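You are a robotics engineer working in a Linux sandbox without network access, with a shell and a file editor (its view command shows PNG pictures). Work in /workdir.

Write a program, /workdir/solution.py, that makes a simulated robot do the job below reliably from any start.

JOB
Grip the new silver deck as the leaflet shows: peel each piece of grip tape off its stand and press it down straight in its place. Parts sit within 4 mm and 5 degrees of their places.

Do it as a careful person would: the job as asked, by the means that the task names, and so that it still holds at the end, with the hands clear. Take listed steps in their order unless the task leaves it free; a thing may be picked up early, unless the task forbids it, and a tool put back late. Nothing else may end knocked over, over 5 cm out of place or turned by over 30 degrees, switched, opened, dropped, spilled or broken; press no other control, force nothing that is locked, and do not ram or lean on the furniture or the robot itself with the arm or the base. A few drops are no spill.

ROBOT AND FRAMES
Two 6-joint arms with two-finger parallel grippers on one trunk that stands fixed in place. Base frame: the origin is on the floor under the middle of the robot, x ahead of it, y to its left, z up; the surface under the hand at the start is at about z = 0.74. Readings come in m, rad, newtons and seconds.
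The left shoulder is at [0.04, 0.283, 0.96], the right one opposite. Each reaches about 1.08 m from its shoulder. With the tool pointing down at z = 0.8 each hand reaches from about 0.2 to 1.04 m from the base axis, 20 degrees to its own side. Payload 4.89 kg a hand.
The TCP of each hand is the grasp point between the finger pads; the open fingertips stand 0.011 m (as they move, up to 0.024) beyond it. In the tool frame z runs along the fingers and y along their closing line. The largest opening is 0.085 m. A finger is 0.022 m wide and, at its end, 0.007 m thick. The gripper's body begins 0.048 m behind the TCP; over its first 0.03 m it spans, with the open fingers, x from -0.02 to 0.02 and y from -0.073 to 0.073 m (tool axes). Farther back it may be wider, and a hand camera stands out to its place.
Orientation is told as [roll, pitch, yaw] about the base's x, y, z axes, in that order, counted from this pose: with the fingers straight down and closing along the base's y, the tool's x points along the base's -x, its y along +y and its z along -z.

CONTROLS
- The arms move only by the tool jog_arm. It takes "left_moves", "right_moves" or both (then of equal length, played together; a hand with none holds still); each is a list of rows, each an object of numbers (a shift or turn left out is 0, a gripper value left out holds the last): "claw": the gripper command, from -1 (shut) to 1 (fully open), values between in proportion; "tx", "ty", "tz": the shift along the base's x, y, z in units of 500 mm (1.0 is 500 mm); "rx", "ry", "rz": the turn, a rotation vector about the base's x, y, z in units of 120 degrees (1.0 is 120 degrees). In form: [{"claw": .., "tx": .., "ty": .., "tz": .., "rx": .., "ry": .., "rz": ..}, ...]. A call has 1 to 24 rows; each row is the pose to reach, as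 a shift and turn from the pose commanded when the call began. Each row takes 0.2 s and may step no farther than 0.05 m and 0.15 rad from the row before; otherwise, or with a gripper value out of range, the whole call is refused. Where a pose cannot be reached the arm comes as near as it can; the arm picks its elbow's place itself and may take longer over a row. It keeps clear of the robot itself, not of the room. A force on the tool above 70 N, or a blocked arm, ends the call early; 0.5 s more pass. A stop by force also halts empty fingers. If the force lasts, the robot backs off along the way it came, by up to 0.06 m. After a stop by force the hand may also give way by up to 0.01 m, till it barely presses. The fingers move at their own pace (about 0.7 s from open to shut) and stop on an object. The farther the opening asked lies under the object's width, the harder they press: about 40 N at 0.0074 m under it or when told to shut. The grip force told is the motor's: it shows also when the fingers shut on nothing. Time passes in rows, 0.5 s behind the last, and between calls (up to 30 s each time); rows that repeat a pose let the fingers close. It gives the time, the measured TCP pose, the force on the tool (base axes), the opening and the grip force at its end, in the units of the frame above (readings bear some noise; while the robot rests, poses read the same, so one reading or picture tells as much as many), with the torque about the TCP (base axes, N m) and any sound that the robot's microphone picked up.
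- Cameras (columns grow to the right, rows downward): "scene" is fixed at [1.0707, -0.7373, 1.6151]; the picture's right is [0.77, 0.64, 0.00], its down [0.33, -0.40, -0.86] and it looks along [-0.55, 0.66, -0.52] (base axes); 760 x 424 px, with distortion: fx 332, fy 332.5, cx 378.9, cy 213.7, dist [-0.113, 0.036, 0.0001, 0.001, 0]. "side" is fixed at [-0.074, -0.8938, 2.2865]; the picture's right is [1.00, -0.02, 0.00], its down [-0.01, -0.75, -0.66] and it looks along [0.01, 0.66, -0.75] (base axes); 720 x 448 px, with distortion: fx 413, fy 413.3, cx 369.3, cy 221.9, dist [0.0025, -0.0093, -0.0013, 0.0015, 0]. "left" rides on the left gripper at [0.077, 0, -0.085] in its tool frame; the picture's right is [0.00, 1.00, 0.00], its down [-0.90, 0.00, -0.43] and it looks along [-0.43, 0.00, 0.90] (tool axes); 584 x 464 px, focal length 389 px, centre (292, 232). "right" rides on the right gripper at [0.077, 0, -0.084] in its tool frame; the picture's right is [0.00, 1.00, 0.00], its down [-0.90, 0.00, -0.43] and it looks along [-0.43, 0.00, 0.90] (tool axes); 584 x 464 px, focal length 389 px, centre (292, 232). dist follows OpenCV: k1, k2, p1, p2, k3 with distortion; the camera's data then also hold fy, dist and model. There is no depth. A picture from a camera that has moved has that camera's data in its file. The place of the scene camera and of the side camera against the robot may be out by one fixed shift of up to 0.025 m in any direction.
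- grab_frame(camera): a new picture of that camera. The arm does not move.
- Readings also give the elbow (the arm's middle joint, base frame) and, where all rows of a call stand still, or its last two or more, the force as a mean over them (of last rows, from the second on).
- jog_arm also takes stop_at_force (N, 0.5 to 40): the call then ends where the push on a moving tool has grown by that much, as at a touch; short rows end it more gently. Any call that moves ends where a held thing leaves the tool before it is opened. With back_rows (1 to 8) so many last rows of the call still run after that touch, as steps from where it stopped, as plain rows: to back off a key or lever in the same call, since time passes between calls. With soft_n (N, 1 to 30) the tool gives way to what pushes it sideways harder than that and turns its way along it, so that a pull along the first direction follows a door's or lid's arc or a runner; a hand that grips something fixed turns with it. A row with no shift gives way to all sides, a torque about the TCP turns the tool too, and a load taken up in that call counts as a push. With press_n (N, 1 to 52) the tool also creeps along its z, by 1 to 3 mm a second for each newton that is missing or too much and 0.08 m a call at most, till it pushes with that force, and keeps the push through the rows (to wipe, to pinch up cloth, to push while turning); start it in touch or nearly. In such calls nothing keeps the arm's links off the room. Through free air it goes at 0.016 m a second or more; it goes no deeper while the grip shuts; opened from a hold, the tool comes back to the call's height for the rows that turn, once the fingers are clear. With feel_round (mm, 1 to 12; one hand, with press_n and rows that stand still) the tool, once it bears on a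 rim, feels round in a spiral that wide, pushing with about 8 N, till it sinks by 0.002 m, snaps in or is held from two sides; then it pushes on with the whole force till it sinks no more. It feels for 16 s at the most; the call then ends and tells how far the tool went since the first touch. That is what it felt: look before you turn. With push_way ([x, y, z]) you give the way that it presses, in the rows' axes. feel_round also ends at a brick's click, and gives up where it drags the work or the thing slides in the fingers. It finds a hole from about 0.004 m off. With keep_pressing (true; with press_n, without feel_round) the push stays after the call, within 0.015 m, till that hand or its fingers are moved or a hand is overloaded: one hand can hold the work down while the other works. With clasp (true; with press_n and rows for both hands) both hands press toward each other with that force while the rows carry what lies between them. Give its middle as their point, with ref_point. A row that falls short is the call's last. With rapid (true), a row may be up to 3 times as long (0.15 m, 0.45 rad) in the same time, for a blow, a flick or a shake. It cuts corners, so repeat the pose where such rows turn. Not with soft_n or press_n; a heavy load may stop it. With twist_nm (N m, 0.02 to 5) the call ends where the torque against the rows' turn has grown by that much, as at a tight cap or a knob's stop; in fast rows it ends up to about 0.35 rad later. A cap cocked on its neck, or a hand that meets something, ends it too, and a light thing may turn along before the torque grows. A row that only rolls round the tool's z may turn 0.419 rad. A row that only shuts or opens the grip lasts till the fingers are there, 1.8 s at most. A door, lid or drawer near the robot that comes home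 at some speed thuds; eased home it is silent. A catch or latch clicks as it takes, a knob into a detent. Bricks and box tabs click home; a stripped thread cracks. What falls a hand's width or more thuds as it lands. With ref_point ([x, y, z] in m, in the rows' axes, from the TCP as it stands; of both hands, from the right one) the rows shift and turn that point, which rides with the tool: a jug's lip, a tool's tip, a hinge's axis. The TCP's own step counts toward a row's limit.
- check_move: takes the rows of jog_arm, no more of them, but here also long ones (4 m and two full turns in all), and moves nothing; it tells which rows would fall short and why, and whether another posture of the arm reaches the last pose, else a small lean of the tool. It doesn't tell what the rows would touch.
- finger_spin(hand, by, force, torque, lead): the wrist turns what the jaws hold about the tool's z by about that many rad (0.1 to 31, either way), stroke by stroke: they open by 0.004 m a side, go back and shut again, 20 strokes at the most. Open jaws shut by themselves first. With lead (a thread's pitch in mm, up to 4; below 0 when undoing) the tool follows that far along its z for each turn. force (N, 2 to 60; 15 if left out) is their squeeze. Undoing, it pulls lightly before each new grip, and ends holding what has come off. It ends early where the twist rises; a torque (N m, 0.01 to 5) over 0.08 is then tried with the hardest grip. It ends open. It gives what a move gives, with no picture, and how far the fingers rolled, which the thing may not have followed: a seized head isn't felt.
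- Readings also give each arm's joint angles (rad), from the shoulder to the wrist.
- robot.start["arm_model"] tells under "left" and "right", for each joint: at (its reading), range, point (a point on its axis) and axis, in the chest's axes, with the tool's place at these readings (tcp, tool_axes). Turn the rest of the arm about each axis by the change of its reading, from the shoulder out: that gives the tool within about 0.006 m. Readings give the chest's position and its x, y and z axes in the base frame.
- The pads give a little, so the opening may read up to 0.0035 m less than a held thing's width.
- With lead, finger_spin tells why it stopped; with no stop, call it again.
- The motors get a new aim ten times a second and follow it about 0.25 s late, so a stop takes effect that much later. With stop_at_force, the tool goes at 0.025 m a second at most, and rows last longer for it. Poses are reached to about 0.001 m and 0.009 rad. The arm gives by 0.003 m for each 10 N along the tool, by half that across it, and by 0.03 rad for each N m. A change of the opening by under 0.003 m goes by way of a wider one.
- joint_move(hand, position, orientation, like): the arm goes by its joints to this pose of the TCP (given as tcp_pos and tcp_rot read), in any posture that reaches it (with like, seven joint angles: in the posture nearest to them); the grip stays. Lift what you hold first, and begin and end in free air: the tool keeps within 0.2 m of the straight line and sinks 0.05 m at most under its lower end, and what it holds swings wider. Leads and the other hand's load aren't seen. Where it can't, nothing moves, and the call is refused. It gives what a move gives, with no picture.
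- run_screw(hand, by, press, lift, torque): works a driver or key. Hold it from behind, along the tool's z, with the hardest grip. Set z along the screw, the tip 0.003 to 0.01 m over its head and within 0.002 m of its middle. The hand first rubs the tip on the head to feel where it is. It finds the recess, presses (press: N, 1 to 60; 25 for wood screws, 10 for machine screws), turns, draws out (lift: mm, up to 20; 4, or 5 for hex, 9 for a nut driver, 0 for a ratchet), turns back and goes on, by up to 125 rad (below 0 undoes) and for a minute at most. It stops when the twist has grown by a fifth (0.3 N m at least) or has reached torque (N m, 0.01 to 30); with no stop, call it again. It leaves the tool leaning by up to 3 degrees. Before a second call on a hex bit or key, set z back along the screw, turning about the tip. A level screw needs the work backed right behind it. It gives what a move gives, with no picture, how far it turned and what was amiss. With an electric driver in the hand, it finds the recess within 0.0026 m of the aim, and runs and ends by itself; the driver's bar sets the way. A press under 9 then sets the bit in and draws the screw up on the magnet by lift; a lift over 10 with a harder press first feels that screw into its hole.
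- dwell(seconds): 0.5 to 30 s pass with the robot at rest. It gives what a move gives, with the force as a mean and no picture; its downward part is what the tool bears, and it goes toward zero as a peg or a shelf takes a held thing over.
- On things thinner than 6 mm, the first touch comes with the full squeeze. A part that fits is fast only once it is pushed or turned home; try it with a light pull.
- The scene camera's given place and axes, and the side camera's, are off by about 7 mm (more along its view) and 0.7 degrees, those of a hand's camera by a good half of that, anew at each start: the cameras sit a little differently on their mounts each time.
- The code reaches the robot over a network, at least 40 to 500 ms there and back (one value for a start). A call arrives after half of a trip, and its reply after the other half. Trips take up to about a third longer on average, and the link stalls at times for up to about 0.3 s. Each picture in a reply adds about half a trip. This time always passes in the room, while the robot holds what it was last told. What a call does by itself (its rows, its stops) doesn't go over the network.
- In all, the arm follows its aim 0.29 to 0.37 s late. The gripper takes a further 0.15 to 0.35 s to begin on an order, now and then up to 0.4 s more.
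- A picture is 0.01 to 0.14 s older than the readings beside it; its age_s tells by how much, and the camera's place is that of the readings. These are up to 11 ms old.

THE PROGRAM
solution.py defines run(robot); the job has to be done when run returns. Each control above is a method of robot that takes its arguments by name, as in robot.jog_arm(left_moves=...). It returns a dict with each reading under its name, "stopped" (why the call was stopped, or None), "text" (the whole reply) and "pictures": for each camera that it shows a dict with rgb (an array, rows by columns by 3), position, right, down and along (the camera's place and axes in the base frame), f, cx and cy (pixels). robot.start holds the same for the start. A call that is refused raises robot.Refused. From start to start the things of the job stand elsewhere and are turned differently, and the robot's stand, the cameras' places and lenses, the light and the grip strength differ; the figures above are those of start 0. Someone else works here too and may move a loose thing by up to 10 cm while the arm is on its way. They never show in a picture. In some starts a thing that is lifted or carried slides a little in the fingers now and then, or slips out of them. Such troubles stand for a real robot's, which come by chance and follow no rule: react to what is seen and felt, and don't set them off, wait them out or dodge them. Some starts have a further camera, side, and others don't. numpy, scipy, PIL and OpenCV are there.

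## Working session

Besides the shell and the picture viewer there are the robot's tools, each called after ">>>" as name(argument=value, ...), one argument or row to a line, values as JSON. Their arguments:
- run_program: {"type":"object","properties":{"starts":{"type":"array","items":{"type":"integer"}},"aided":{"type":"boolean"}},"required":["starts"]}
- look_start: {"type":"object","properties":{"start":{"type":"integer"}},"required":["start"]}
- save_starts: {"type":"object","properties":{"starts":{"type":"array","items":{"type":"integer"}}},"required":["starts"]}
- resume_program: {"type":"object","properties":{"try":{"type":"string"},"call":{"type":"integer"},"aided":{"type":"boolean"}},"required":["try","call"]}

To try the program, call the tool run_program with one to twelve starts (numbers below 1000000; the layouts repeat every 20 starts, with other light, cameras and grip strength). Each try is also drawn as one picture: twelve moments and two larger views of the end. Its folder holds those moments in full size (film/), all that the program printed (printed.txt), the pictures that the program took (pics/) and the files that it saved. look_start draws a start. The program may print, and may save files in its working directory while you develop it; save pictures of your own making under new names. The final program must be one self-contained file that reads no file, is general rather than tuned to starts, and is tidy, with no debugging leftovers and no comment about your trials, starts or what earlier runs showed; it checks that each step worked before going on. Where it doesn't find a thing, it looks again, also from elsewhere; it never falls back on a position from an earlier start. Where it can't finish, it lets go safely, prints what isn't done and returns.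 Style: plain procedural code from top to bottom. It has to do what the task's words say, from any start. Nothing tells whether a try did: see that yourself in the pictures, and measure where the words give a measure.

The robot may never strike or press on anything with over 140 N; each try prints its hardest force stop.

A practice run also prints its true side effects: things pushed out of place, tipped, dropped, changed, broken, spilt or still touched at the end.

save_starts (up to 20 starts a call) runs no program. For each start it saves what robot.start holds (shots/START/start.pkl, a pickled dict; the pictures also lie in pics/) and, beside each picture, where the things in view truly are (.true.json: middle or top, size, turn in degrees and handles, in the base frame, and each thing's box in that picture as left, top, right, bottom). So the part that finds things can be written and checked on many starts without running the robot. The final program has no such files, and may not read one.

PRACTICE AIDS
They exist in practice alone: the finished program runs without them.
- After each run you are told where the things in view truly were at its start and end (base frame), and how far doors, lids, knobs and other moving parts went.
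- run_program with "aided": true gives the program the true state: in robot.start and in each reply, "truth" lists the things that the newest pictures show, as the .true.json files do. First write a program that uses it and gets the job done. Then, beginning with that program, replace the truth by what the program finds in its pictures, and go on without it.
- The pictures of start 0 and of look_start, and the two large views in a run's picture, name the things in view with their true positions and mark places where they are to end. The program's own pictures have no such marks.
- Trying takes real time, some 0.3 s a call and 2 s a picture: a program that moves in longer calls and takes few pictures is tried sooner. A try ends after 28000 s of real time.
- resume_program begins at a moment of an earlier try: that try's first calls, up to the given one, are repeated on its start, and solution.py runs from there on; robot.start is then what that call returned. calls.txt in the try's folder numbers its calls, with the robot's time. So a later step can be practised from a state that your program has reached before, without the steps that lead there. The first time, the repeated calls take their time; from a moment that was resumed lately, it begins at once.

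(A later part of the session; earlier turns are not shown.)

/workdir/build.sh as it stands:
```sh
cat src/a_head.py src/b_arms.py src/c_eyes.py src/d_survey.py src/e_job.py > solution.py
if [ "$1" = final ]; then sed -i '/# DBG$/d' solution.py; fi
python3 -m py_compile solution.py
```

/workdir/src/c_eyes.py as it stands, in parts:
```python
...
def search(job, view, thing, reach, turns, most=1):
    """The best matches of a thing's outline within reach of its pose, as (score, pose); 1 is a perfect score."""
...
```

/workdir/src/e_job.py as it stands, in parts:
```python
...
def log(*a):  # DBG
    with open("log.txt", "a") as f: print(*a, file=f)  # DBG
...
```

>>> run_program(
  starts=[69,70,76,67,65,73,75,79,78,77,63,74],
)

```text
start 69: the program ran to its end; ended at 921 s after 342 calls; force stops 0; side effects: none; picture: runs/030_start69/film.png
truly, at the start (base frame, m): black grip tape strip middle [0.622, 0.367, 0.812], turned -90.0 degrees; black grip tape strip middle [0.62, 0.272, 0.812], turned -90.0 degrees; blue grip tape heel piece middle [0.621, -0.112, 0.811], turned -90.0 degrees; black grip tape chevron middle [0.621, 0.172, 0.811], turned -90.0 degrees; blue grip tape chevron middle [0.621, -0.298, 0.811], turned -90.0 degrees; red grip tape chevron middle [0.621, -0.016, 0.811], turned -90.0 degrees; blue grip tape chevron middle [0.621, -0.392, 0.811], turned -90.0 degrees; black grip tape chevron middle [0.621, -0.204, 0.811], turned -90.0 degrees; blue grip tape toe piece middle [0.621, 0.079, 0.811], turned -90.0 degrees; grip tape kit board middle [0.716, -0.02, 0.776], turned -90.0 degrees; grease pot middle [0.876, -0.555, 0.762], turned -100.0 degrees; new silver scooter deck middle [0.801, -0.041, 0.856],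 turned -90.0 degrees
truly, at the end (base frame, m): black grip tape strip middle [0.77, 0.232, 0.78], turned -90.0 degrees; black grip tape strip middle [0.834, 0.233, 0.78], turned -90.0 degrees; blue grip tape heel piece middle [0.801, 0.156, 0.781], turned -90.0 degrees; black grip tape chevron middle [0.803, 0.108, 0.78], turned -91.0 degrees; blue grip tape chevron middle [0.801, 0.058, 0.78], turned -90.0 degrees; red grip tape chevron middle [0.801, 0.007, 0.78], turned -90.0 degrees; blue grip tape chevron middle [0.8, -0.044, 0.78], turned -90.0 degrees; black grip tape chevron middle [0.801, -0.093, 0.78], turned -90.0 degrees; blue grip tape toe piece middle [0.801, -0.144, 0.78], turned -90.0 degrees; white axle bolt pack middle [0.696, 0.65, 0.751], turned -86.0 degrees
All nine pieces are pressed down in their places.

start 70: the program ran to its end; ended at 918 s after 362 calls; force stops 0; side effects: none; picture: runs/030_start70/film.png
truly, at the start (base frame, m): black grip tape strip middle [0.672, 0.467, 0.812], turned -90.0 degrees; black grip tape strip middle [0.67, 0.372, 0.812], turned -90.0 degrees; blue grip tape heel piece middle [0.671, -0.012, 0.811], turned -90.0 degrees; black grip tape chevron middle [0.671, 0.272, 0.811], turned -90.0 degrees; blue grip tape chevron middle [0.671, -0.198, 0.811], turned -90.0 degrees; red grip tape chevron middle [0.671, 0.084, 0.811], turned -90.0 degrees; blue grip tape chevron middle [0.671, -0.292, 0.811], turned -90.0 degrees; black grip tape chevron middle [0.671, -0.104, 0.811], turned -90.0 degrees; blue grip tape toe piece middle [0.671, 0.179, 0.811], turned -90.0 degrees; grip tape kit board middle [0.766, 0.08, 0.776], turned -90.0 degrees; new silver scooter deck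 middle [0.851, 0.059, 0.856], turned -90.0 degrees
truly, at the end (base frame, m): black grip tape strip middle [0.818, 0.333, 0.78], turned -89.0 degrees; black grip tape strip middle [0.883, 0.334, 0.78], turned -91.0 degrees; blue grip tape heel piece middle [0.851, 0.257, 0.781], turned -90.0 degrees; black grip tape chevron middle [0.85, 0.209, 0.78], turned -90.0 degrees; blue grip tape chevron middle [0.851, 0.159, 0.78], turned -90.0 degrees; red grip tape chevron middle [0.85, 0.107, 0.78], turned -90.0 degrees; blue grip tape chevron middle [0.85, 0.058, 0.78], turned -90.0 degrees; black grip tape chevron middle [0.85, 0.007, 0.781], turned -89.0 degrees; blue grip tape toe piece middle [0.851, -0.042, 0.78], turned -90.0 degrees
All nine pieces are pressed down in their places.

start 76: the program ran to its end; ended at 776 s after 329 calls; force stops 0; side effects: none; picture: runs/030_start76/film.png
truly, at the start (base frame, m): black grip tape strip middle [0.722, 0.417, 0.812], turned -90.0 degrees; black grip tape strip middle [0.72, 0.322, 0.812], turned -90.0 degrees; blue grip tape heel piece middle [0.721, -0.062, 0.811], turned -90.0 degrees; black grip tape chevron middle [0.721, 0.222, 0.811], turned -90.0 degrees; blue grip tape chevron middle [0.721, -0.248, 0.811], turned -90.0 degrees; red grip tape chevron middle [0.721, 0.034, 0.811], turned -90.0 degrees; blue grip tape chevron middle [0.721, -0.342, 0.811], turned -90.0 degrees; black grip tape chevron middle [0.721, -0.154, 0.811], turned -90.0 degrees; blue grip tape toe piece middle [0.721, 0.129, 0.811], turned -90.0 degrees
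truly, at the end (base frame, m): black grip tape strip middle [0.869, 0.284, 0.78], turned -90.0 degrees; black grip tape strip middle [0.932, 0.283, 0.78], turned -90.0 degrees; blue grip tape heel piece middle [0.901, 0.206, 0.78], turned -90.0 degrees; black grip tape chevron middle [0.901, 0.159, 0.78], turned -90.0 degrees; blue grip tape chevron middle [0.899, 0.108, 0.78], turned -90.0 degrees; red grip tape chevron middle [0.901, 0.058, 0.78], turned -90.0 degrees; blue grip tape chevron middle [0.901, 0.008, 0.78], turned -90.0 degrees; black grip tape chevron middle [0.902, -0.043, 0.78], turned -90.0 degrees; blue grip tape toe piece middle [0.901, -0.094, 0.78], turned -90.0 degrees
All nine pieces are pressed down in their places.

start 67: the program ran to its end; ended at 934 s after 371 calls; force stops 0; side effects: none; picture: runs/030_start67/film.png
truly, at the start (base frame, m): black grip tape strip middle [0.622, 0.367, 0.812], turned -90.0 degrees; black grip tape strip middle [0.62, 0.272, 0.812], turned -90.0 degrees; blue grip tape heel piece middle [0.621, -0.112, 0.811], turned -90.0 degrees; black grip tape chevron middle [0.621, 0.172, 0.811], turned -90.0 degrees; blue grip tape chevron middle [0.621, -0.298, 0.811], turned -90.0 degrees; red grip tape chevron middle [0.621, -0.016, 0.811], turned -90.0 degrees; blue grip tape chevron middle [0.621, -0.392, 0.811], turned -90.0 degrees; black grip tape chevron middle [0.621, -0.204, 0.811], turned -90.0 degrees; blue grip tape toe piece middle [0.621, 0.079, 0.811], turned -90.0 degrees; grip tape kit board middle [0.716, -0.02, 0.776], turned -90.0 degrees; new silver scooter deck middle [0.801, -0.041, 0.856], turned -90.0 degrees; grease pot middle [0.876, -0.555, 0.762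], turned -100.0 degrees
truly, at the end (base frame, m): black grip tape strip middle [0.769, 0.233, 0.78], turned -90.0 degrees; black grip tape strip middle [0.832, 0.232, 0.78], turned -90.0 degrees; blue grip tape heel piece middle [0.804, 0.156, 0.78], turned -90.0 degrees; black grip tape chevron middle [0.801, 0.109, 0.78], turned -90.0 degrees; blue grip tape chevron middle [0.801, 0.058, 0.78], turned -90.0 degrees; red grip tape chevron middle [0.802, 0.007, 0.78], turned -90.0 degrees; blue grip tape chevron middle [0.801, -0.044, 0.78], turned -90.0 degrees; black grip tape chevron middle [0.8, -0.094, 0.78], turned -90.0 degrees; blue grip tape toe piece middle [0.801, -0.143, 0.78], turned -90.0 degrees; white axle bolt pack middle [0.696, 0.65, 0.751], turned -86.0 degrees
All nine pieces are pressed down in their places.

start 65: the program ran to its end; ended at 810 s after 346 calls; force stops 0; side effects: none; picture: runs/030_start65/film.png
truly, at the start (base frame, m): black grip tape strip middle [0.622, 0.417, 0.812], turned -90.0 degrees; black grip tape strip middle [0.62, 0.322, 0.812], turned -90.0 degrees; blue grip tape heel piece middle [0.621, -0.062, 0.811], turned -90.0 degrees; black grip tape chevron middle [0.621, 0.223, 0.811], turned -90.0 degrees; blue grip tape chevron middle [0.621, -0.247, 0.811], turned -90.0 degrees; red grip tape chevron middle [0.621, 0.035, 0.811], turned -90.0 degrees; blue grip tape chevron middle [0.621, -0.341, 0.811], turned -90.0 degrees; black grip tape chevron middle [0.621, -0.153, 0.811], turned -90.0 degrees; blue grip tape toe piece middle [0.621, 0.129, 0.811], turned -90.0 degrees; grease pot middle [0.876, -0.505, 0.762], turned -100.0 degrees; threadlock dropper middle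 [0.976, -0.51, 0.779], turned 90.0 degrees; new silver scooter deck middle [0.801, 0.009, 0.856], turned -90.0 degrees; grip tape kit board middle [0.716, 0.03, 0.776], turned -90.0 degrees
truly, at the end (base frame, m): black grip tape strip middle [0.77, 0.284, 0.78], turned -90.0 degrees; black grip tape strip middle [0.834, 0.284, 0.78], turned -90.0 degrees; blue grip tape heel piece middle [0.801, 0.205, 0.78], turned -90.0 degrees; black grip tape chevron middle [0.801, 0.158, 0.78], turned -90.0 degrees; blue grip tape chevron middle [0.8, 0.107, 0.78], turned -90.0 degrees; red grip tape chevron middle [0.801, 0.056, 0.78], turned -90.0 degrees; blue grip tape chevron middle [0.801, 0.006, 0.78], turned -90.0 degrees; black grip tape chevron middle [0.8, -0.044, 0.78], turned -90.0 degrees; blue grip tape toe piece middle [0.8, -0.093, 0.78], turned -90.0 degrees; white axle bolt pack middle [0.696, 0.7, 0.751], turned -86.0 degrees
All nine pieces are pressed down in their places.

start 73: the program ran to its end; ended at 910 s after 358 calls; force stops 0; side effects: none; picture: runs/030_start73/film.png
truly, at the start (base frame, m): black grip tape strip middle [0.622, 0.367, 0.812], turned -90.0 degrees; black grip tape strip middle [0.62, 0.272, 0.812], turned -90.0 degrees; blue grip tape heel piece middle [0.621, -0.112, 0.811], turned -90.0 degrees; black grip tape chevron middle [0.621, 0.172, 0.811], turned -90.0 degrees; blue grip tape chevron middle [0.621, -0.298, 0.811], turned -90.0 degrees; red grip tape chevron middle [0.621, -0.016, 0.811], turned -90.0 degrees; blue grip tape chevron middle [0.621, -0.392, 0.811], turned -90.0 degrees; black grip tape chevron middle [0.621, -0.204, 0.811], turned -90.0 degrees; blue grip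 tape toe piece middle [0.621, 0.079, 0.811], turned -90.0 degrees; grease pot middle [0.876, -0.555, 0.762], turned -100.0 degrees; new silver scooter deck middle [0.801, -0.041, 0.856], turned -90.0 degrees; threadlock dropper middle [0.976, -0.56, 0.779], turned 90.0 degrees
truly, at the end (base frame, m): black grip tape strip middle [0.768, 0.235, 0.78], turned -90.0 degrees; black grip tape strip middle [0.834, 0.233, 0.78], turned -90.0 degrees; blue grip tape heel piece middle [0.8, 0.157, 0.78], turned -90.0 degrees; black grip tape chevron middle [0.8, 0.11, 0.78], turned -90.0 degrees; blue grip tape chevron middle [0.802, 0.06, 0.78], turned -90.0 degrees; red grip tape chevron middle [0.802, 0.009, 0.781], turned -90.0 degrees; blue grip tape chevron middle [0.801, -0.04, 0.78], turned -90.0 degrees; black grip tape chevron middle [0.801, -0.093, 0.78], turned -90.0 degrees; blue grip tape toe piece middle [0.802, -0.142, 0.78], turned -90.0 degrees; white axle bolt pack middle [0.696, 0.65, 0.751], turned -86.0 degrees
All nine pieces are pressed down in their places.

start 75: the program ran to its end; ended at 859 s after 349 calls; force stops 0; side effects: none; picture: runs/030_start75/film.png
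truly, at the start (base frame, m): black grip tape strip middle [0.572, 0.367, 0.812], turned -90.0 degrees; black grip tape strip middle [0.57, 0.272, 0.812], turned -90.0 degrees; blue grip tape heel piece middle [0.571, -0.112, 0.811], turned -90.0 degrees; black grip tape chevron middle [0.571, 0.173, 0.811], turned -90.0 degrees; blue grip tape chevron middle [0.571, -0.297, 0.811], turned -90.0 degrees; red grip tape chevron middle [0.571, -0.015, 0.811], turned -90.0 degrees; blue grip tape chevron middle [0.571, -0.391, 0.811], turned -90.0 degrees; black grip tape chevron middle [0.571, -0.203, 0.811], turned -90.0 degrees; blue grip tape toe piece middle [0.571, 0.079, 0.811], turned -90.0 degrees; grip tape kit board middle [0.666, -0.02, 0.776], turned -90.0 degrees; new silver scooter deck middle [0.751, -0.041, 0.856], turned -90.0 degrees
truly, at the end (base frame, m): black grip tape strip middle [0.719, 0.234, 0.78], turned -90.0 degrees; black grip tape strip middle [0.782, 0.233, 0.78], turned -90.0 degrees; blue grip tape heel piece middle [0.75, 0.156, 0.78], turned -90.0 degrees; black grip tape chevron middle [0.753, 0.108, 0.78], turned -90.0 degrees; blue grip tape chevron middle [0.75, 0.057, 0.78], turned -90.0 degrees; red grip tape chevron middle [0.752, 0.007, 0.78], turned -90.0 degrees; blue grip tape chevron middle [0.751, -0.044, 0.781], turned -89.0 degrees; black grip tape chevron middle [0.751, -0.094, 0.78], turned -90.0 degrees; blue grip tape toe piece middle [0.749, -0.144, 0.78], turned -90.0 degrees; white axle bolt pack middle [0.646, 0.65, 0.751], turned -86.0 degrees
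All nine pieces are pressed down in their places.

start 79: the program ran to its end; ended at 815 s after 344 calls; force stops 0; side effects: none; picture: runs/030_start79/film.png
truly, at the start (base frame, m): black grip tape strip middle [0.672, 0.367, 0.812], turned -90.0 degrees; black grip tape strip middle [0.67, 0.272, 0.812], turned -90.0 degrees; blue grip tape heel piece middle [0.671, -0.112, 0.811], turned -90.0 degrees; black grip tape chevron middle [0.671, 0.172, 0.811], turned -90.0 degrees; blue grip tape chevron middle [0.671, -0.298, 0.811], turned -90.0 degrees; red grip tape chevron middle [0.671, -0.016, 0.811], turned -90.0 degrees; blue grip tape chevron middle [0.671, -0.392, 0.811], turned -90.0 degrees; black grip tape chevron middle [0.671, -0.204, 0.811], turned -90.0 degrees; blue grip tape toe piece middle [0.671, 0.079, 0.811], turned -90.0 degrees; grip tape kit board middle [0.766, -0.02, 0.776], turned -90.0 degrees
truly, at the end (base frame, m): black grip tape strip middle [0.819, 0.233, 0.78], turned -90.0 degrees; black grip tape strip middle [0.884, 0.233, 0.78], turned -90.0 degrees; blue grip tape heel piece middle [0.851, 0.155, 0.78], turned -90.0 degrees; black grip tape chevron middle [0.851, 0.107, 0.78], turned -90.0 degrees; blue grip tape chevron middle [0.853, 0.056, 0.78], turned -90.0 degrees; red grip tape chevron middle [0.852, 0.005, 0.781], turned -90.0 degrees; blue grip tape chevron middle [0.853, -0.044, 0.78], turned -90.0 degrees; black grip tape chevron middle [0.85, -0.095, 0.78], turned -90.0 degrees; blue grip tape toe piece middle [0.851, -0.146, 0.78], turned -91.0 degrees; white axle bolt pack middle [0.746, 0.65, 0.751], turned -86.0 degrees
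All nine pieces are pressed down in their places.

start 78: the program ran to its end; ended at 961 s after 338 calls; force stops 0; side effects: none; picture: runs/030_start78/film.png
truly, at the start (base frame, m): black grip tape strip middle [0.772, 0.367, 0.812], turned -90.0 degrees; black grip tape strip middle [0.77, 0.272, 0.812], turned -90.0 degrees; blue grip tape heel piece middle [0.771, -0.112, 0.811], turned -90.0 degrees; black grip tape chevron middle [0.771, 0.172, 0.811], turned -90.0 degrees; blue grip tape chevron middle [0.771, -0.298, 0.811], turned -90.0 degrees; red grip tape chevron middle [0.771, -0.016, 0.811], turned -90.0 degrees; blue grip tape chevron middle [0.771, -0.392, 0.811], turned -90.0 degrees; black grip tape chevron middle [0.771, -0.204, 0.811], turned -90.0 degrees; blue grip tape toe piece middle [0.771, 0.079, 0.811], turned -90.0 degrees
truly, at the end (base frame, m): black grip tape strip middle [0.92, 0.233, 0.78], turned -90.0 degrees; black grip tape strip middle [0.984, 0.233, 0.78], turned -90.0 degrees; blue grip tape heel piece middle [0.953, 0.156, 0.78], turned -90.0 degrees; black grip tape chevron middle [0.952, 0.11, 0.78], turned -90.0 degrees; blue grip tape chevron middle [0.95, 0.057, 0.78], turned -90.0 degrees; red grip tape chevron middle [0.954, 0.007, 0.78], turned -90.0 degrees; blue grip tape chevron middle [0.95, -0.043, 0.78], turned -90.0 degrees; black grip tape chevron middle [0.952, -0.093, 0.78], turned -90.0 degrees; blue grip tape toe piece middle [0.951, -0.144, 0.781], turned -90.0 degrees
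All nine pieces are pressed down in their places.

start 77: the program ran to its end; ended at 867 s after 348 calls; force stops 0; side effects: none; picture: runs/030_start77/film.png
truly, at the start (base frame, m): black grip tape strip middle [0.722, 0.267, 0.812], turned -90.0 degrees; black grip tape strip middle [0.72, 0.172, 0.812], turned -90.0 degrees; blue grip tape heel piece middle [0.721, -0.212, 0.811], turned -90.0 degrees; black grip tape chevron middle [0.721, 0.073, 0.811], turned -90.0 degrees; blue grip tape chevron middle [0.721, -0.397, 0.811], turned -90.0 degrees; red grip tape chevron middle [0.721, -0.115, 0.811], turned -90.0 degrees; blue grip tape chevron middle [0.721, -0.491, 0.811], turned -90.0 degrees; black grip tape chevron middle [0.721, -0.303, 0.811], turned -90.0 degrees; blue grip tape toe piece middle [0.721, -0.021, 0.811], turned -90.0 degrees
truly, at the end (base frame, m): black grip tape strip middle [0.87, 0.133, 0.78], turned -90.0 degrees; black grip tape strip middle [0.935, 0.132, 0.78], turned -91.0 degrees; blue grip tape heel piece middle [0.903, 0.057, 0.78], turned -90.0 degrees; black grip tape chevron middle [0.901, 0.009, 0.78], turned -90.0 degrees; blue grip tape chevron middle [0.901, -0.041, 0.78], turned -90.0 degrees; red grip tape chevron middle [0.902, -0.091, 0.78], turned -90.0 degrees; blue grip tape chevron middle [0.901, -0.142, 0.78], turned -90.0 degrees; black grip tape chevron middle [0.902, -0.193, 0.78], turned -90.0 degrees; blue grip tape toe piece middle [0.9, -0.242, 0.78], turned -90.0 degrees; white axle bolt pack middle [0.796, 0.55, 0.751], turned -86.0 degrees
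All nine pieces are pressed down in their places.

start 63: the program ran to its end; ended at 888 s after 351 calls; force stops 0; side effects: none; picture: runs/030_start63/film.png
truly, at the start (base frame, m): black grip tape strip middle [0.722, 0.467, 0.812], turned -90.0 degrees; black grip tape strip middle [0.72, 0.372, 0.812], turned -90.0 degrees; blue grip tape heel piece middle [0.721, -0.012, 0.811], turned -90.0 degrees; black grip tape chevron middle [0.721, 0.273, 0.811], turned -90.0 degrees; blue grip tape chevron middle [0.721, -0.197, 0.811], turned -90.0 degrees; red grip tape chevron middle [0.721, 0.085, 0.811], turned -90.0 degrees; blue grip tape chevron middle [0.721, -0.291, 0.811], turned -90.0 degrees; black grip tape chevron middle [0.721, -0.103, 0.811], turned -90.0 degrees; blue grip tape toe piece middle [0.721, 0.179, 0.811], turned -90.0 degrees
truly, at the end (base frame, m): black grip tape strip middle [0.869, 0.334, 0.78], turned -90.0 degrees; black grip tape strip middle [0.933, 0.334, 0.78], turned -90.0 degrees; blue grip tape heel piece middle [0.9, 0.256, 0.78], turned -90.0 degrees; black grip tape chevron middle [0.899, 0.207, 0.78], turned -90.0 degrees; blue grip tape chevron middle [0.9, 0.159, 0.78], turned -90.0 degrees; red grip tape chevron middle [0.901, 0.109, 0.781], turned -90.0 degrees; blue grip tape chevron middle [0.9, 0.057, 0.78], turned -90.0 degrees; black grip tape chevron middle [0.902, 0.006, 0.78], turned -90.0 degrees; blue grip tape toe piece middle [0.9, -0.042, 0.781], turned -91.0 degrees
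All nine pieces are pressed down in their places.

start 74: the program ran to its end; ended at 822 s after 338 calls; force stops 0; side effects: none; picture: runs/030_start74/film.png
truly, at the start (base frame, m): black grip tape strip middle [0.722, 0.417, 0.812], turned -90.0 degrees; black grip tape strip middle [0.72, 0.322, 0.812], turned -90.0 degrees; blue grip tape heel piece middle [0.721, -0.062, 0.811], turned -90.0 degrees; black grip tape chevron middle [0.721, 0.222, 0.811], turned -90.0 degrees; blue grip tape chevron middle [0.721, -0.248, 0.811], turned -90.0 degrees; red grip tape chevron middle [0.721, 0.034, 0.811], turned -90.0 degrees; blue grip tape chevron middle [0.721, -0.342, 0.811], turned -90.0 degrees; black grip tape chevron middle [0.721, -0.154, 0.811], turned -90.0 degrees; blue grip tape toe piece middle [0.721, 0.129, 0.811], turned -90.0 degrees; grip tape kit board middle [0.816, 0.03, 0.776], turned -90.0 degrees; new silver scooter deck middle [0.901, 0.009, 0.856], turned -90.0 degrees
truly, at the end (base frame, m): black grip tape strip middle [0.869, 0.283, 0.78], turned -90.0 degrees; black grip tape strip middle [0.933, 0.283, 0.78], turned -90.0 degrees; blue grip tape heel piece middle [0.899, 0.205, 0.78], turned -90.0 degrees; black grip tape chevron middle [0.901, 0.158, 0.78], turned -90.0 degrees; blue grip tape chevron middle [0.902, 0.107, 0.78], turned -90.0 degrees; red grip tape chevron middle [0.901, 0.058, 0.78], turned -90.0 degrees; blue grip tape chevron middle [0.902, 0.007, 0.78], turned -90.0 degrees; black grip tape chevron middle [0.902, -0.044, 0.78], turned -90.0 degrees; blue grip tape toe piece middle [0.901, -0.094, 0.78], turned -90.0 degrees
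All nine pieces are pressed down in their places.
```

```bash
cd /workdir; cat > dev/truth030.py <<'E'
T={69:((50,0),[(770,232),(834,233),(801,156),(803,108),(801,58),(801,7),(800,-44),(801,-93),(801,-144)]),
70:((100,100),[(818,333),(883,334),(851,257),(850,209),(851,159),(850,107),(850,58),(850,7),(851,-42)]),
76:((150,50),[(869,284),(932,283),(901,206),(901,159),(899,108),(901,58),(901,8),(902,-43),(901,-94)]),
67:((50,0),[(769,233),(832,232),(804,156),(801,109),(801,58),(802,7),(801,-44),(800,-94),(801,-143)]),
65:((50,50),[(770,284),(834,284),(801,205),(801,158),(800,107),(801,56),(801,6),(800,-44),(800,-93)]),
73:((50,0),[(768,235),(834,233),(800,157),(800,110),(802,60),(802,9),(801,-40),(801,-93),(802,-142)]),
75:((0,0),[(719,234),(782,233),(750,156),(753,108),(750,57),(752,7),(751,-44),(751,-94),(749,-144)]),
79:((100,0),[(819,233),(884,233),(851,155),(851,107),(853,56),(852,5),(853,-44),(850,-95),(851,-146)]),
78:((200,0),[(920,233),(984,233),(953,156),(952,110),(950,57),(954,7),(950,-43),(952,-93),(951,-144)]),
77:((150,-100),[(870,133),(935,132),(903,57),(901,9),(901,-41),(902,-91),(901,-142),(902,-193),(900,-242)]),
63:((150,100),[(869,334),(933,334),(900,256),(899,207),(900,159),(901,109),(900,57),(902,6),(900,-42)]),
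74:((150,50),[(869,283),(933,283),(899,205),(901,158),(902,107),(901,58),(902,7),(902,-44),(901,-94)])}
E
cat > dev/cmp.py <<'E'
import sys,re,numpy as np
sys.path.insert(0,'dev')
from truth030 import T
np.set_printoptions(precision=1,suppress=True,linewidth=200)
EXP=np.array([(719.5,233),(782.5,233),(751,155.5),(751,108),(751,57.5),(751,7),(751,-43.5),(751,-94),(751,-144.5)])
def vecs(l): return [np.array([float(x) for x in m.replace(',',' ').split()]) for m in re.findall(r'\[([^\[\]]*)\]',l)]
A=[];ST=[];OW=[];DK=[];HV=[];LL=[]
for s,(d,t) in T.items():
    L=open(f'runs/030_start{s}/log.txt').read().split('\n')
    sh=[l for l in L if l.startswith('SHARES')]; deck=vecs(sh[0])[1]-[751+d[0],191.5+d[1],0]; lev=float(re.search(r'level (\S+)',sh[0]).group(1))
    st=np.array([p[2] for p in eval([l for l in L if l.startswith('STANDS')][0][7:])])[:,:2]-d; ST.append(st)
    e=np.array(t)-d-EXP; A.append(e)
    own=np.array([vecs(l)[0] for l in L if l.startswith('  pressed')]); OW.append(own)
    HV.append([vecs(l)[0] for l in L if l.startswith('  hover')])
    dk=[];ll=[]
    for i,l in enumerate(L):
        if l.startswith('  loose'): last=(vecs(L[i-1])[0],vecs(L[i-2])[0])
        if l.startswith('  released'): dk.append(last[0]);ll.append(last[1])
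    DK.append(dk);LL.append(ll)
    print(s,len(sh),'deck',np.round(deck,2).tolist(),'lev %.1f'%lev,'mean err wide',e[2:].mean(0),'own',own[2:,:2].mean(0),'max',np.linalg.norm(e,axis=1).max().round(1))
A,ST,OW,DK,HV,LL=map(np.array,(A,ST,OW,DK,HV,LL))
print('true err mean\n',A.mean(0).T,'\nsd\n',A.std(0).T)
print('own mean\n',OW.mean(0).T)
print('last lay mean\n',LL.mean(0).T)
print('true-own\n',(A-OW[...,:2]).mean(0).T,'\n',(A-OW[...,:2]).std(0).T)
print('true-lay\n',(A-LL[...,:2]).mean(0).T,'\n',(A-LL[...,:2]).std(0).T)
print('true-(lay-deck)\n',(A-(LL-DK)[...,:2]).mean(0).T,'\n',(A-(LL-DK)[...,:2]).std(0).T)
print('hover\n',HV.mean(0).T,'\n',HV.std(0).T)
print('stands\n',ST.mean(0).T,'\n',ST.std(0).T)
print(np.sort(np.linalg.norm(A,axis=2).ravel())[::-1][:20])
E
python3 dev/cmp.py; python3 dev/stats.py 030; grep -c STOP runs/030_*/log.txt | tr '\n' ' '
```

```text
69 1 deck [-0.49, 0.1, -0.12] lev 779.4 mean err wide [0.1 0.3] own [ 0.5 -0.2] max 2.0
70 1 deck [-0.61, 0.52, 0.08] lev 779.8 mean err wide [-0.6  1.3] own [0.1 0.3] max 2.5
76 1 deck [-0.46, 0.8, -0.08] lev 779.5 mean err wide [-0.1  0.9] own [ 0.4 -0.4] max 2.1
67 1 deck [-0.31, 0.25, -0.13] lev 779.7 mean err wide [0.4 0.4] own [0.7 0.1] max 3.0
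65 1 deck [-0.67, 0.98, -0.2] lev 779.8 mean err wide [-0.4 -0.1] own [ 0.2 -0.1] max 1.8
73 1 deck [-0.33, 0.81, 0.13] lev 779.7 mean err wide [0.1 2.1] own [0.7 0.5] max 3.5
75 1 deck [-0.49, 0.85, 0.01] lev 779.3 mean err wide [-0.1  0. ] own [ 0.3 -0.1] max 2.1
79 1 deck [-0.25, 0.09, -0.04] lev 778.9 mean err wide [ 0.6 -1.1] own [ 0.4 -0.3] max 2.5
78 1 deck [-0.42, 0.42, 0.07] lev 780.0 mean err wide [0.7 0.6] own [ 0.8 -0.1] max 3.0
77 1 deck [-0.22, 0.47, 0.13] lev 779.8 mean err wide [0.4 1.6] own [0.6 0.3] max 2.7
63 1 deck [-0.19, 1.65, 0.07] lev 779.2 mean err wide [-0.7  0.9] own [-0.2  0.3] max 2.7
74 1 deck [-0.2, 0.2, -0.06] lev 779.7 mean err wide [0.1 0.1] own [ 0.5 -0.2] max 2.1
true err mean
 [[-0.3  0.8  0.2  0.1 -0.2  0.6 -0.1  0.1 -0.3]
 [ 0.4  0.1  0.5  0.5  0.4  0.4  0.6  0.4  1.2]] 
sd
 [[0.7 0.9 1.4 1.1 1.1 1.  0.9 0.9 0.7]
 [0.8 0.6 0.7 1.  1.1 1.2 1.2 0.6 1.2]]
own mean
 [[-0.5  0.6  0.3  0.4  0.3  1.1  0.3  0.4  0.3]
 [ 0.7  0.2 -0.3 -0.  -0.1 -0.4  0.3 -0.1  0.6]
 [ 0.1 -0.1  0.1  0.1  0.   0.1 -0.   0.1 -0.1]]
last lay mean
 [[-0.2  0.4 -0.1 -0.1  0.2  0.5  0.2  0.1 -0.1]
 [ 0.1 -0.1 -0.   0.1 -0.1 -0.3  0.2 -0.3  0.2]
 [ 0.  -0.2  0.1  0.   0.1  0.1  0.1  0.1  0.1]]
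true-own
 [[ 0.2  0.2 -0.1 -0.3 -0.4 -0.5 -0.4 -0.3 -0.7]
 [-0.3 -0.1  0.8  0.5  0.5  0.8  0.2  0.5  0.6]] 
 [[0.7 0.6 0.6 0.6 0.6 0.5 0.6 0.4 0.5]
 [0.6 0.6 0.7 0.8 0.7 0.6 0.8 0.8 0.9]]
true-lay
 [[-0.1  0.5  0.3  0.2 -0.3  0.1 -0.2 -0.  -0.2]
 [ 0.4  0.2  0.5  0.4  0.5  0.7  0.4  0.7  1. ]] 
 [[1.  0.6 1.1 0.7 0.6 0.6 0.7 0.4 0.7]
 [0.8 0.6 0.6 0.8 0.7 0.8 0.9 0.8 0.9]]
true-(lay-deck)
 [[-0.1  0.7  0.8  0.6  0.2  0.6  0.3  0.7  0.5]
 [ 0.3 -0.1 -0.1  0.3  0.8  0.9  0.9  0.8  1.1]] 
 [[0.6 0.7 0.7 0.7 0.6 0.6 0.7 0.2 0.7]
 [0.6 0.5 0.6 0.9 0.8 0.9 0.7 0.8 0.8]]
hover
 [[ 0.3  0.5  0.4  0.8  0.9  1.   1.1  1.2  1.3]
 [ 0.   0.4 -0.4 -0.2  0.3  0.3  0.5  0.2  0.3]
 [ 0.1  0.   0.2  0.1  0.2  0.2  0.2  0.1  0.2]] 
 [[0.5 0.3 0.3 0.4 0.5 0.4 0.5 0.3 0.3]
 [0.4 0.4 0.4 0.2 0.6 0.5 0.4 0.3 0.4]
 [0.1 0.  0.1 0.1 0.1 0.1 0.2 0.1 0.3]]
stands
 [[ 568.8  573.6  571.1  571.   570.9  571.1  571.1  571.1  571. ]
 [ 365.7  271.   169.8   75.9  -17.9 -112.  -206.2 -300.2 -394.5]] 
 [[0.3 0.2 0.2 0.3 0.5 0.6 0.7 0.9 1. ]
 [0.5 0.5 0.5 0.6 0.7 0.6 0.7 0.7 0.8]]
[3.5 3.  3.  2.7 2.7 2.7 2.7 2.7 2.5 2.5 2.5 2.5 2.2 2.2 2.2 2.2 2.2 2.2 2.1 2.1]
strips 24 lays 1.33
  first        mean [-0.2  0.1  0. ] sd [1.  0.6 0.5] max [2.3 1.6 1.6]
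  last         mean [ 0.1 -0.  -0.1] sd [0.8 0.6 0.6] max [1.3 1.2 1.6]
  jump         mean [0.  0.1 0. ] sd [0.4 0.4 0.7] max [1.1 1.1 2.3]
  released     mean [ 0.1  0.1 -0. ] sd [0.7 0.6 0.4] max [1.3 1.1 1. ]
  press shift  mean [-0.1  0.4  0. ] sd [0.6 0.4 0.2] max [1.3 1.2 0.7]
  pressed      mean [ 0.   0.5 -0. ] sd [0.9 0.6 0.4] max [2.1 1.4 1. ]
wide 84 lays 1.56
  first        mean [ 0.1 -0.1  0.1] sd [1.2 0.9 0.3] max [3.1 2.7 1. ]
  last         mean [ 0.1 -0.   0.1] sd [0.8 0.6 0.3] max [1.8 1.7 1. ]
  jump         mean [0.1 0.  0. ] sd [0.4 0.2 0.2] max [1.  0.6 0.8]
  released     mean [ 0.2 -0.   0.1] sd [0.8 0.7 0.3] max [2.7 1.9 0.8]
  press shift  mean [ 0.3  0.  -0.1] sd [0.3 0.3 0.2] max [1.  0.9 0.9]
  pressed      mean [0.4 0.  0. ] sd [0.8 0.7 0.3] max [2.7 2.  0.8]
     runs/030_start78 5 last [ 1.8 -0.4  0.5] rel [ 2.7 -0.5  0.7] pr [ 2.7 -0.7  0.7]
runs/030_start63/log.txt:0 runs/030_start65/log.txt:0 runs/030_start67/log.txt:0 runs/030_start69/log.txt:0 runs/030_start70/log.txt:0 runs/030_start73/log.txt:0 runs/030_start74/log.txt:0 runs/030_start75/log.txt:0 runs/030_start76/log.txt:0 runs/030_start77/log.txt:0 runs/030_start78/log.txt:0 runs/030_start79/log.txt:0 
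```

```bash
cd /workdir; python3 -c "
import cv2,numpy as np,glob
t=[]
for s in (73,78,63):
    fs=sorted(glob.glob(f'runs/030_start{s}/pics/*_right.png'))
    t.append(cv2.imread(fs[-1]))
cv2.imwrite('tmp/x.png',np.hstack(t))
"; bash build.sh final; sed -n '/^# -* handling a piece/,$p' solution.py | sed -n '64,400p'; grep -n "log(\|DBG\|\bU\b" solution.py; awk 'length>120' solution.py
```

```text
            tip, axes, pace = path[1]
            spare = (tip - np.array([0.015, 0, 0]), axes, pace)  # leaves room between the arm and the trunk
            if in_reach(job, hand, [rise(job, hand, job["level"] + 0.08), path[0], spare] + path[1:]):
                return grip
    raise Trouble(f"the {piece['colour']} {piece['shape']} is out of reach")


def peel(job, grip):
    """Pinch a piece's free end and peel it off its stand. Tells whether it came off."""
    hand, piece = grip["hand"], grip["piece"]
    above = pick_path(job, grip)[0]
    if not move(job, hand, [rise(job, hand, job["level"] + 0.08), above, above], opening=0.03):
        return False
    view = look(job, hand)
    pose = locate(job, view, piece, 12 * MM, 4)
    if pose is None or colour_of(job, view, {**piece, "pose": pose}) != piece["colour"]:
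        return False
    if not close_to(piece["pose"], pose, 3):
        piece["pose"] = pose

    above, behind, pinch, *lift = pick_path(job, grip)
    if move(job, hand, [behind]) and move(job, hand, [pinch], stop_at_force=8) and set_fingers(job, hand, 0) < 3 * MM:
        move(job, hand, lift + lift[-1:])
        return locate(job, look(job, hand), piece, 12 * MM, 8) is None
    move(job, hand, [behind, above], opening=0.03)
    return False


def carry(job, grip, place):
    """Carry a piece over its place; if the deck is not seen where it was, find it anew."""
    hand, deck = grip["hand"], job["deck"]
    for _ in range(3):
        grip["goal"] = chain(deck["pose"], place)
        path = carry_path(job, grip, place)
        if move(job, hand, path + path[-1:]):
            view = look(job, hand)
            seen = {**deck, "pose": refine(job, view, deck)}
            if agreement(job, view, seen) > 0.5 and close_to(grip["goal"], chain(seen["pose"], place), 3):
                return
        stand = within(deck["pose"], grip["piece"]["pose"])
        survey(job)
        grip["piece"]["pose"] = chain(deck["pose"], stand)
        for either in HANDS:
            park(job, either)
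    raise Trouble("the deck is not where it was found")


def lay(job, grip):
    """Roll the piece down and loosen the fingers; lift it and lay it anew while it does not stay in its place."""
    hand, shape, goal = grip["hand"], grip["piece"]["shape"], grip["goal"]
    model = {**piece_model(shape, on_stand=False), "pose": goal}
    flat = part_of(model, from_tab(shape, model["points"]) > 38)
    aim, way_up = goal, []
    for attempt in range(9):
        move(job, hand, way_up)
        path = lay_path(job, grip, aim)
        move(job, hand, [(*path[0][:2], STEADY)] + [path[0]] * 2 + path[1:])
        view = look(job, hand)
        held = locate(job, view, flat, 16 * MM, 14)
        if close_to(goal, held, 1.5 + 0.2 * attempt):
            set_fingers(job, hand, 0.012)  # a tab that clings to a finger now drags the piece along
            loose = locate(job, look(job, hand), flat, 16 * MM, 14)
            if close_to(held, loose, 1.8) and close_to(goal, loose, 3):
                return
            set_fingers(job, hand, 0)
        elif held is not None:
            aim = chain(goal, within(goal, aim) - 0.8 * within(goal, held))
        way_up = path[-2::-1]


def let_go(job):
    """Open the fingers little by little, so that the tab slides down the rear one and lies flat, and rise."""
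    hand = job["grip"]["hand"]
    arm = job["arms"][hand]
    for opening in (0.017, 0.022, 0.027, 0.032, 0.044):
        set_fingers(job, hand, opening)
    move(job, hand, [(arm["tip"] + np.array([-0.01, 0, 0.06]), arm["axes"], STEADY)] * 2)
    job["grip"] = None


def set_down(job):
    """Let go of a piece that is still held: on the deck, which holds it fast enough to draw it off the fingers."""
    grip = job["grip"]
    if grip is not None:
        hand = grip["hand"]
        path = lay_path(job, grip, grip["goal"])
        tip, axes, _ = path[0]
        move(job, hand, [rise(job, hand, tip[2] + 0.2), (tip + 0.2 * UP, axes, CARRY)])
        move(job, hand, path, stop_at_force=15)
        let_go(job)


def press_spots(shape):
    """Spots (mm) that cover a piece, in rows from its far end to its tab."""
    hold = HOLDS[shape]
    frame = turned(np.radians(hold["heading"]))
    outline = (np.array(OUTLINES[shape]) @ frame).astype(np.float32)
    half = hold["length"] / 2 - 6
    spots = []
    for row, along in enumerate(np.linspace(half, -half, int(np.ceil(half / 6)) + 1)):
        inside = [across for across in range(-30, 31) if cv2.pointPolygonTest(outline, (along, across), False) >= 0]
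        count = int(np.ceil((inside[-1] - inside[0]) / hold["pitch"]))
        middles = np.linspace(inside[0], inside[-1], 2 * count + 1)[1::2]
        spots += [frame @ [along, across] for across in middles[::(-1) ** row]]
    return spots


def press(job, grip, pose):
    """Press a laid piece down all over with the shut fingertips. Tells whether each round of presses bore on it."""
    hand = grip["hand"]
    spots = [spot(pose, xy, job["level"] + MM) for xy in press_spots(grip["piece"]["shape"])]
    for slope in (90, 80, 70, 62, 55):
        axes = tool_axes(np.degrees(job["deck"]["pose"][2]), slope, 0, grip["side"])
        if max(stretch(hand, point, axes) for point in spots) < 0.96:
            break
    if slope < 90:  # a leaning hand touches with the edge of its lower finger
        spots = [point + 7 * MM * grip["side"] * axes[:, 1] for point in spots]
    hover = 6 * MM * UP
    move(job, hand, [(spots[0] + 0.04 * UP, axes, FAST), (spots[0] + hover, axes, STEADY)], opening=0.0)

    # The arm gives like a spring, so the depth aimed at under the tape sets the force.
    depth, last, firm = 9 * MM, spots[0], True
    for batch in [spots[:1]] + [spots[k:k + 3] for k in range(0, len(spots), 3)]:
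        for _ in range(4):
            path = []
            for point in batch:
                path += [(last + hover, axes, FAST), (point + hover, axes, FAST), (point - 2.5 * MM * UP, axes, FINE)]
                path += [(point - depth * UP, axes, FAST)] * 3
                last = point
            if move(job, hand, path):
                force = job["reply"][hand + "_force"][2]
                depth = float(np.clip(depth + (PRESS_FORCE - force) * 0.4 * MM, 4 * MM, 20 * MM))
                if force > 0.7 * PRESS_FORCE:
                    break
        else:
            firm = False
    move(job, hand, [(last + hover, axes, STEADY)] + [(last + 0.08 * UP, axes, FAST)] * 2)
    return firm


def find_laid(job, grip):
    """Find the piece on the deck, from where the hand stands or else from straight above."""
    hand = grip["hand"]
    laid = {**piece_model(grip["piece"]["shape"], on_stand=False), "pose": grip["goal"]}
    pose = locate(job, look(job, hand), laid, 20 * MM, 14)
    if pose is None:
        above = spot(laid["pose"], (-110, 0), job["level"] + 0.16)
        move(job, hand, [rise(job, hand, above[2])])
        pose = locate(job, take_view(job, hand, above, TOOL_DOWN), laid, 20 * MM, 14)
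    return pose


def bring(job, colour, shape, place):
    """Take such a piece from its stand to its place, looking afresh when that fails. Gives its grip and its pose."""
    for _ in range(4):
        goal = chain(job["deck"]["pose"], place)
        fitting = [piece for piece in job["pieces"] if (piece["colour"], piece["shape"]) == (colour, shape)]
        if fitting:
            piece = min(fitting, key=lambda piece: np.linalg.norm((piece["pose"] - goal)[:2]))
            grip = choose_grip(job, piece, place)
            if peel(job, grip):
                job["grip"] = grip
                job["pieces"] = [other for other in job["pieces"] if other is not piece]
                carry(job, grip, place)
                lay(job, grip)
                let_go(job)
                pose = find_laid(job, grip)
                if pose is not None:
                    return grip, pose
        survey(job)
    raise Trouble(f"the {colour} {shape} could not be brought to its place")


def do_step(job, colour, shape, place_mm):
    """One step of the leaflet. Tells whether the piece ended within the allowed 4 mm and 5 degrees."""
    grip, pose = bring(job, colour, shape, np.append(place_mm, 0) * MM)
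    if not press(job, grip, pose):
        raise Trouble(f"the {colour} {shape} could not be pressed down")
    pose = find_laid(job, grip)
    if pose is None:
        raise Trouble(f"the {colour} {shape} is no longer on the deck")

    # From now on the piece's edges help to find the deck.
    deck, edges = job["deck"], piece_model(shape, on_stand=False)
    on_deck = within(deck["pose"], pose)
    deck["points"] = np.vstack([deck["points"], in_room(edges["points"], on_deck, 0)])
    deck["normals"] = np.vstack([deck["normals"], edges["normals"] @ turned(on_deck[2]).T])
    return close_to(grip["goal"], pose, 4)


def run(robot):
    """Do the leaflet's steps in their order, take the hands clear and tell what is left undone."""
    job = {
        "robot": robot,
        "reply": robot.start,
        "arms": {hand: dict(zip(("tip", "axes"), read_pose(robot.start, hand))) for hand in HANDS},
        "mounts": {hand: np.zeros(6) for hand in HANDS},
        "level": FIRST_LEVEL,
        "deck": deck_model(),
        "pieces": [],
        "grip": None,
    }
    undone = list(STEPS)
    try:
        survey(job)
        for step in STEPS:
            if do_step(job, *step):
                undone.remove(step)
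    except (Trouble, robot.Refused) as trouble:
        print(f"Stopped: {trouble}.")
    try:
        set_down(job)
        for hand in HANDS:
            park(job, hand)
    except robot.Refused as refusal:
        print(f"The hands could not be taken clear: {refusal}.")
    for step in undone:
        print(f"Not done: piece {STEPS.index(step) + 1}, the {step[0]} {step[1]}, is not pressed down in its place.")
    if not undone:
        print("All nine pieces are pressed down in their places.")
270:        "light": cv2.GaussianBlur(np.log(rgb[..., 1] + 20), (0, 0), 0.7),  # all tapes are dark in green
```

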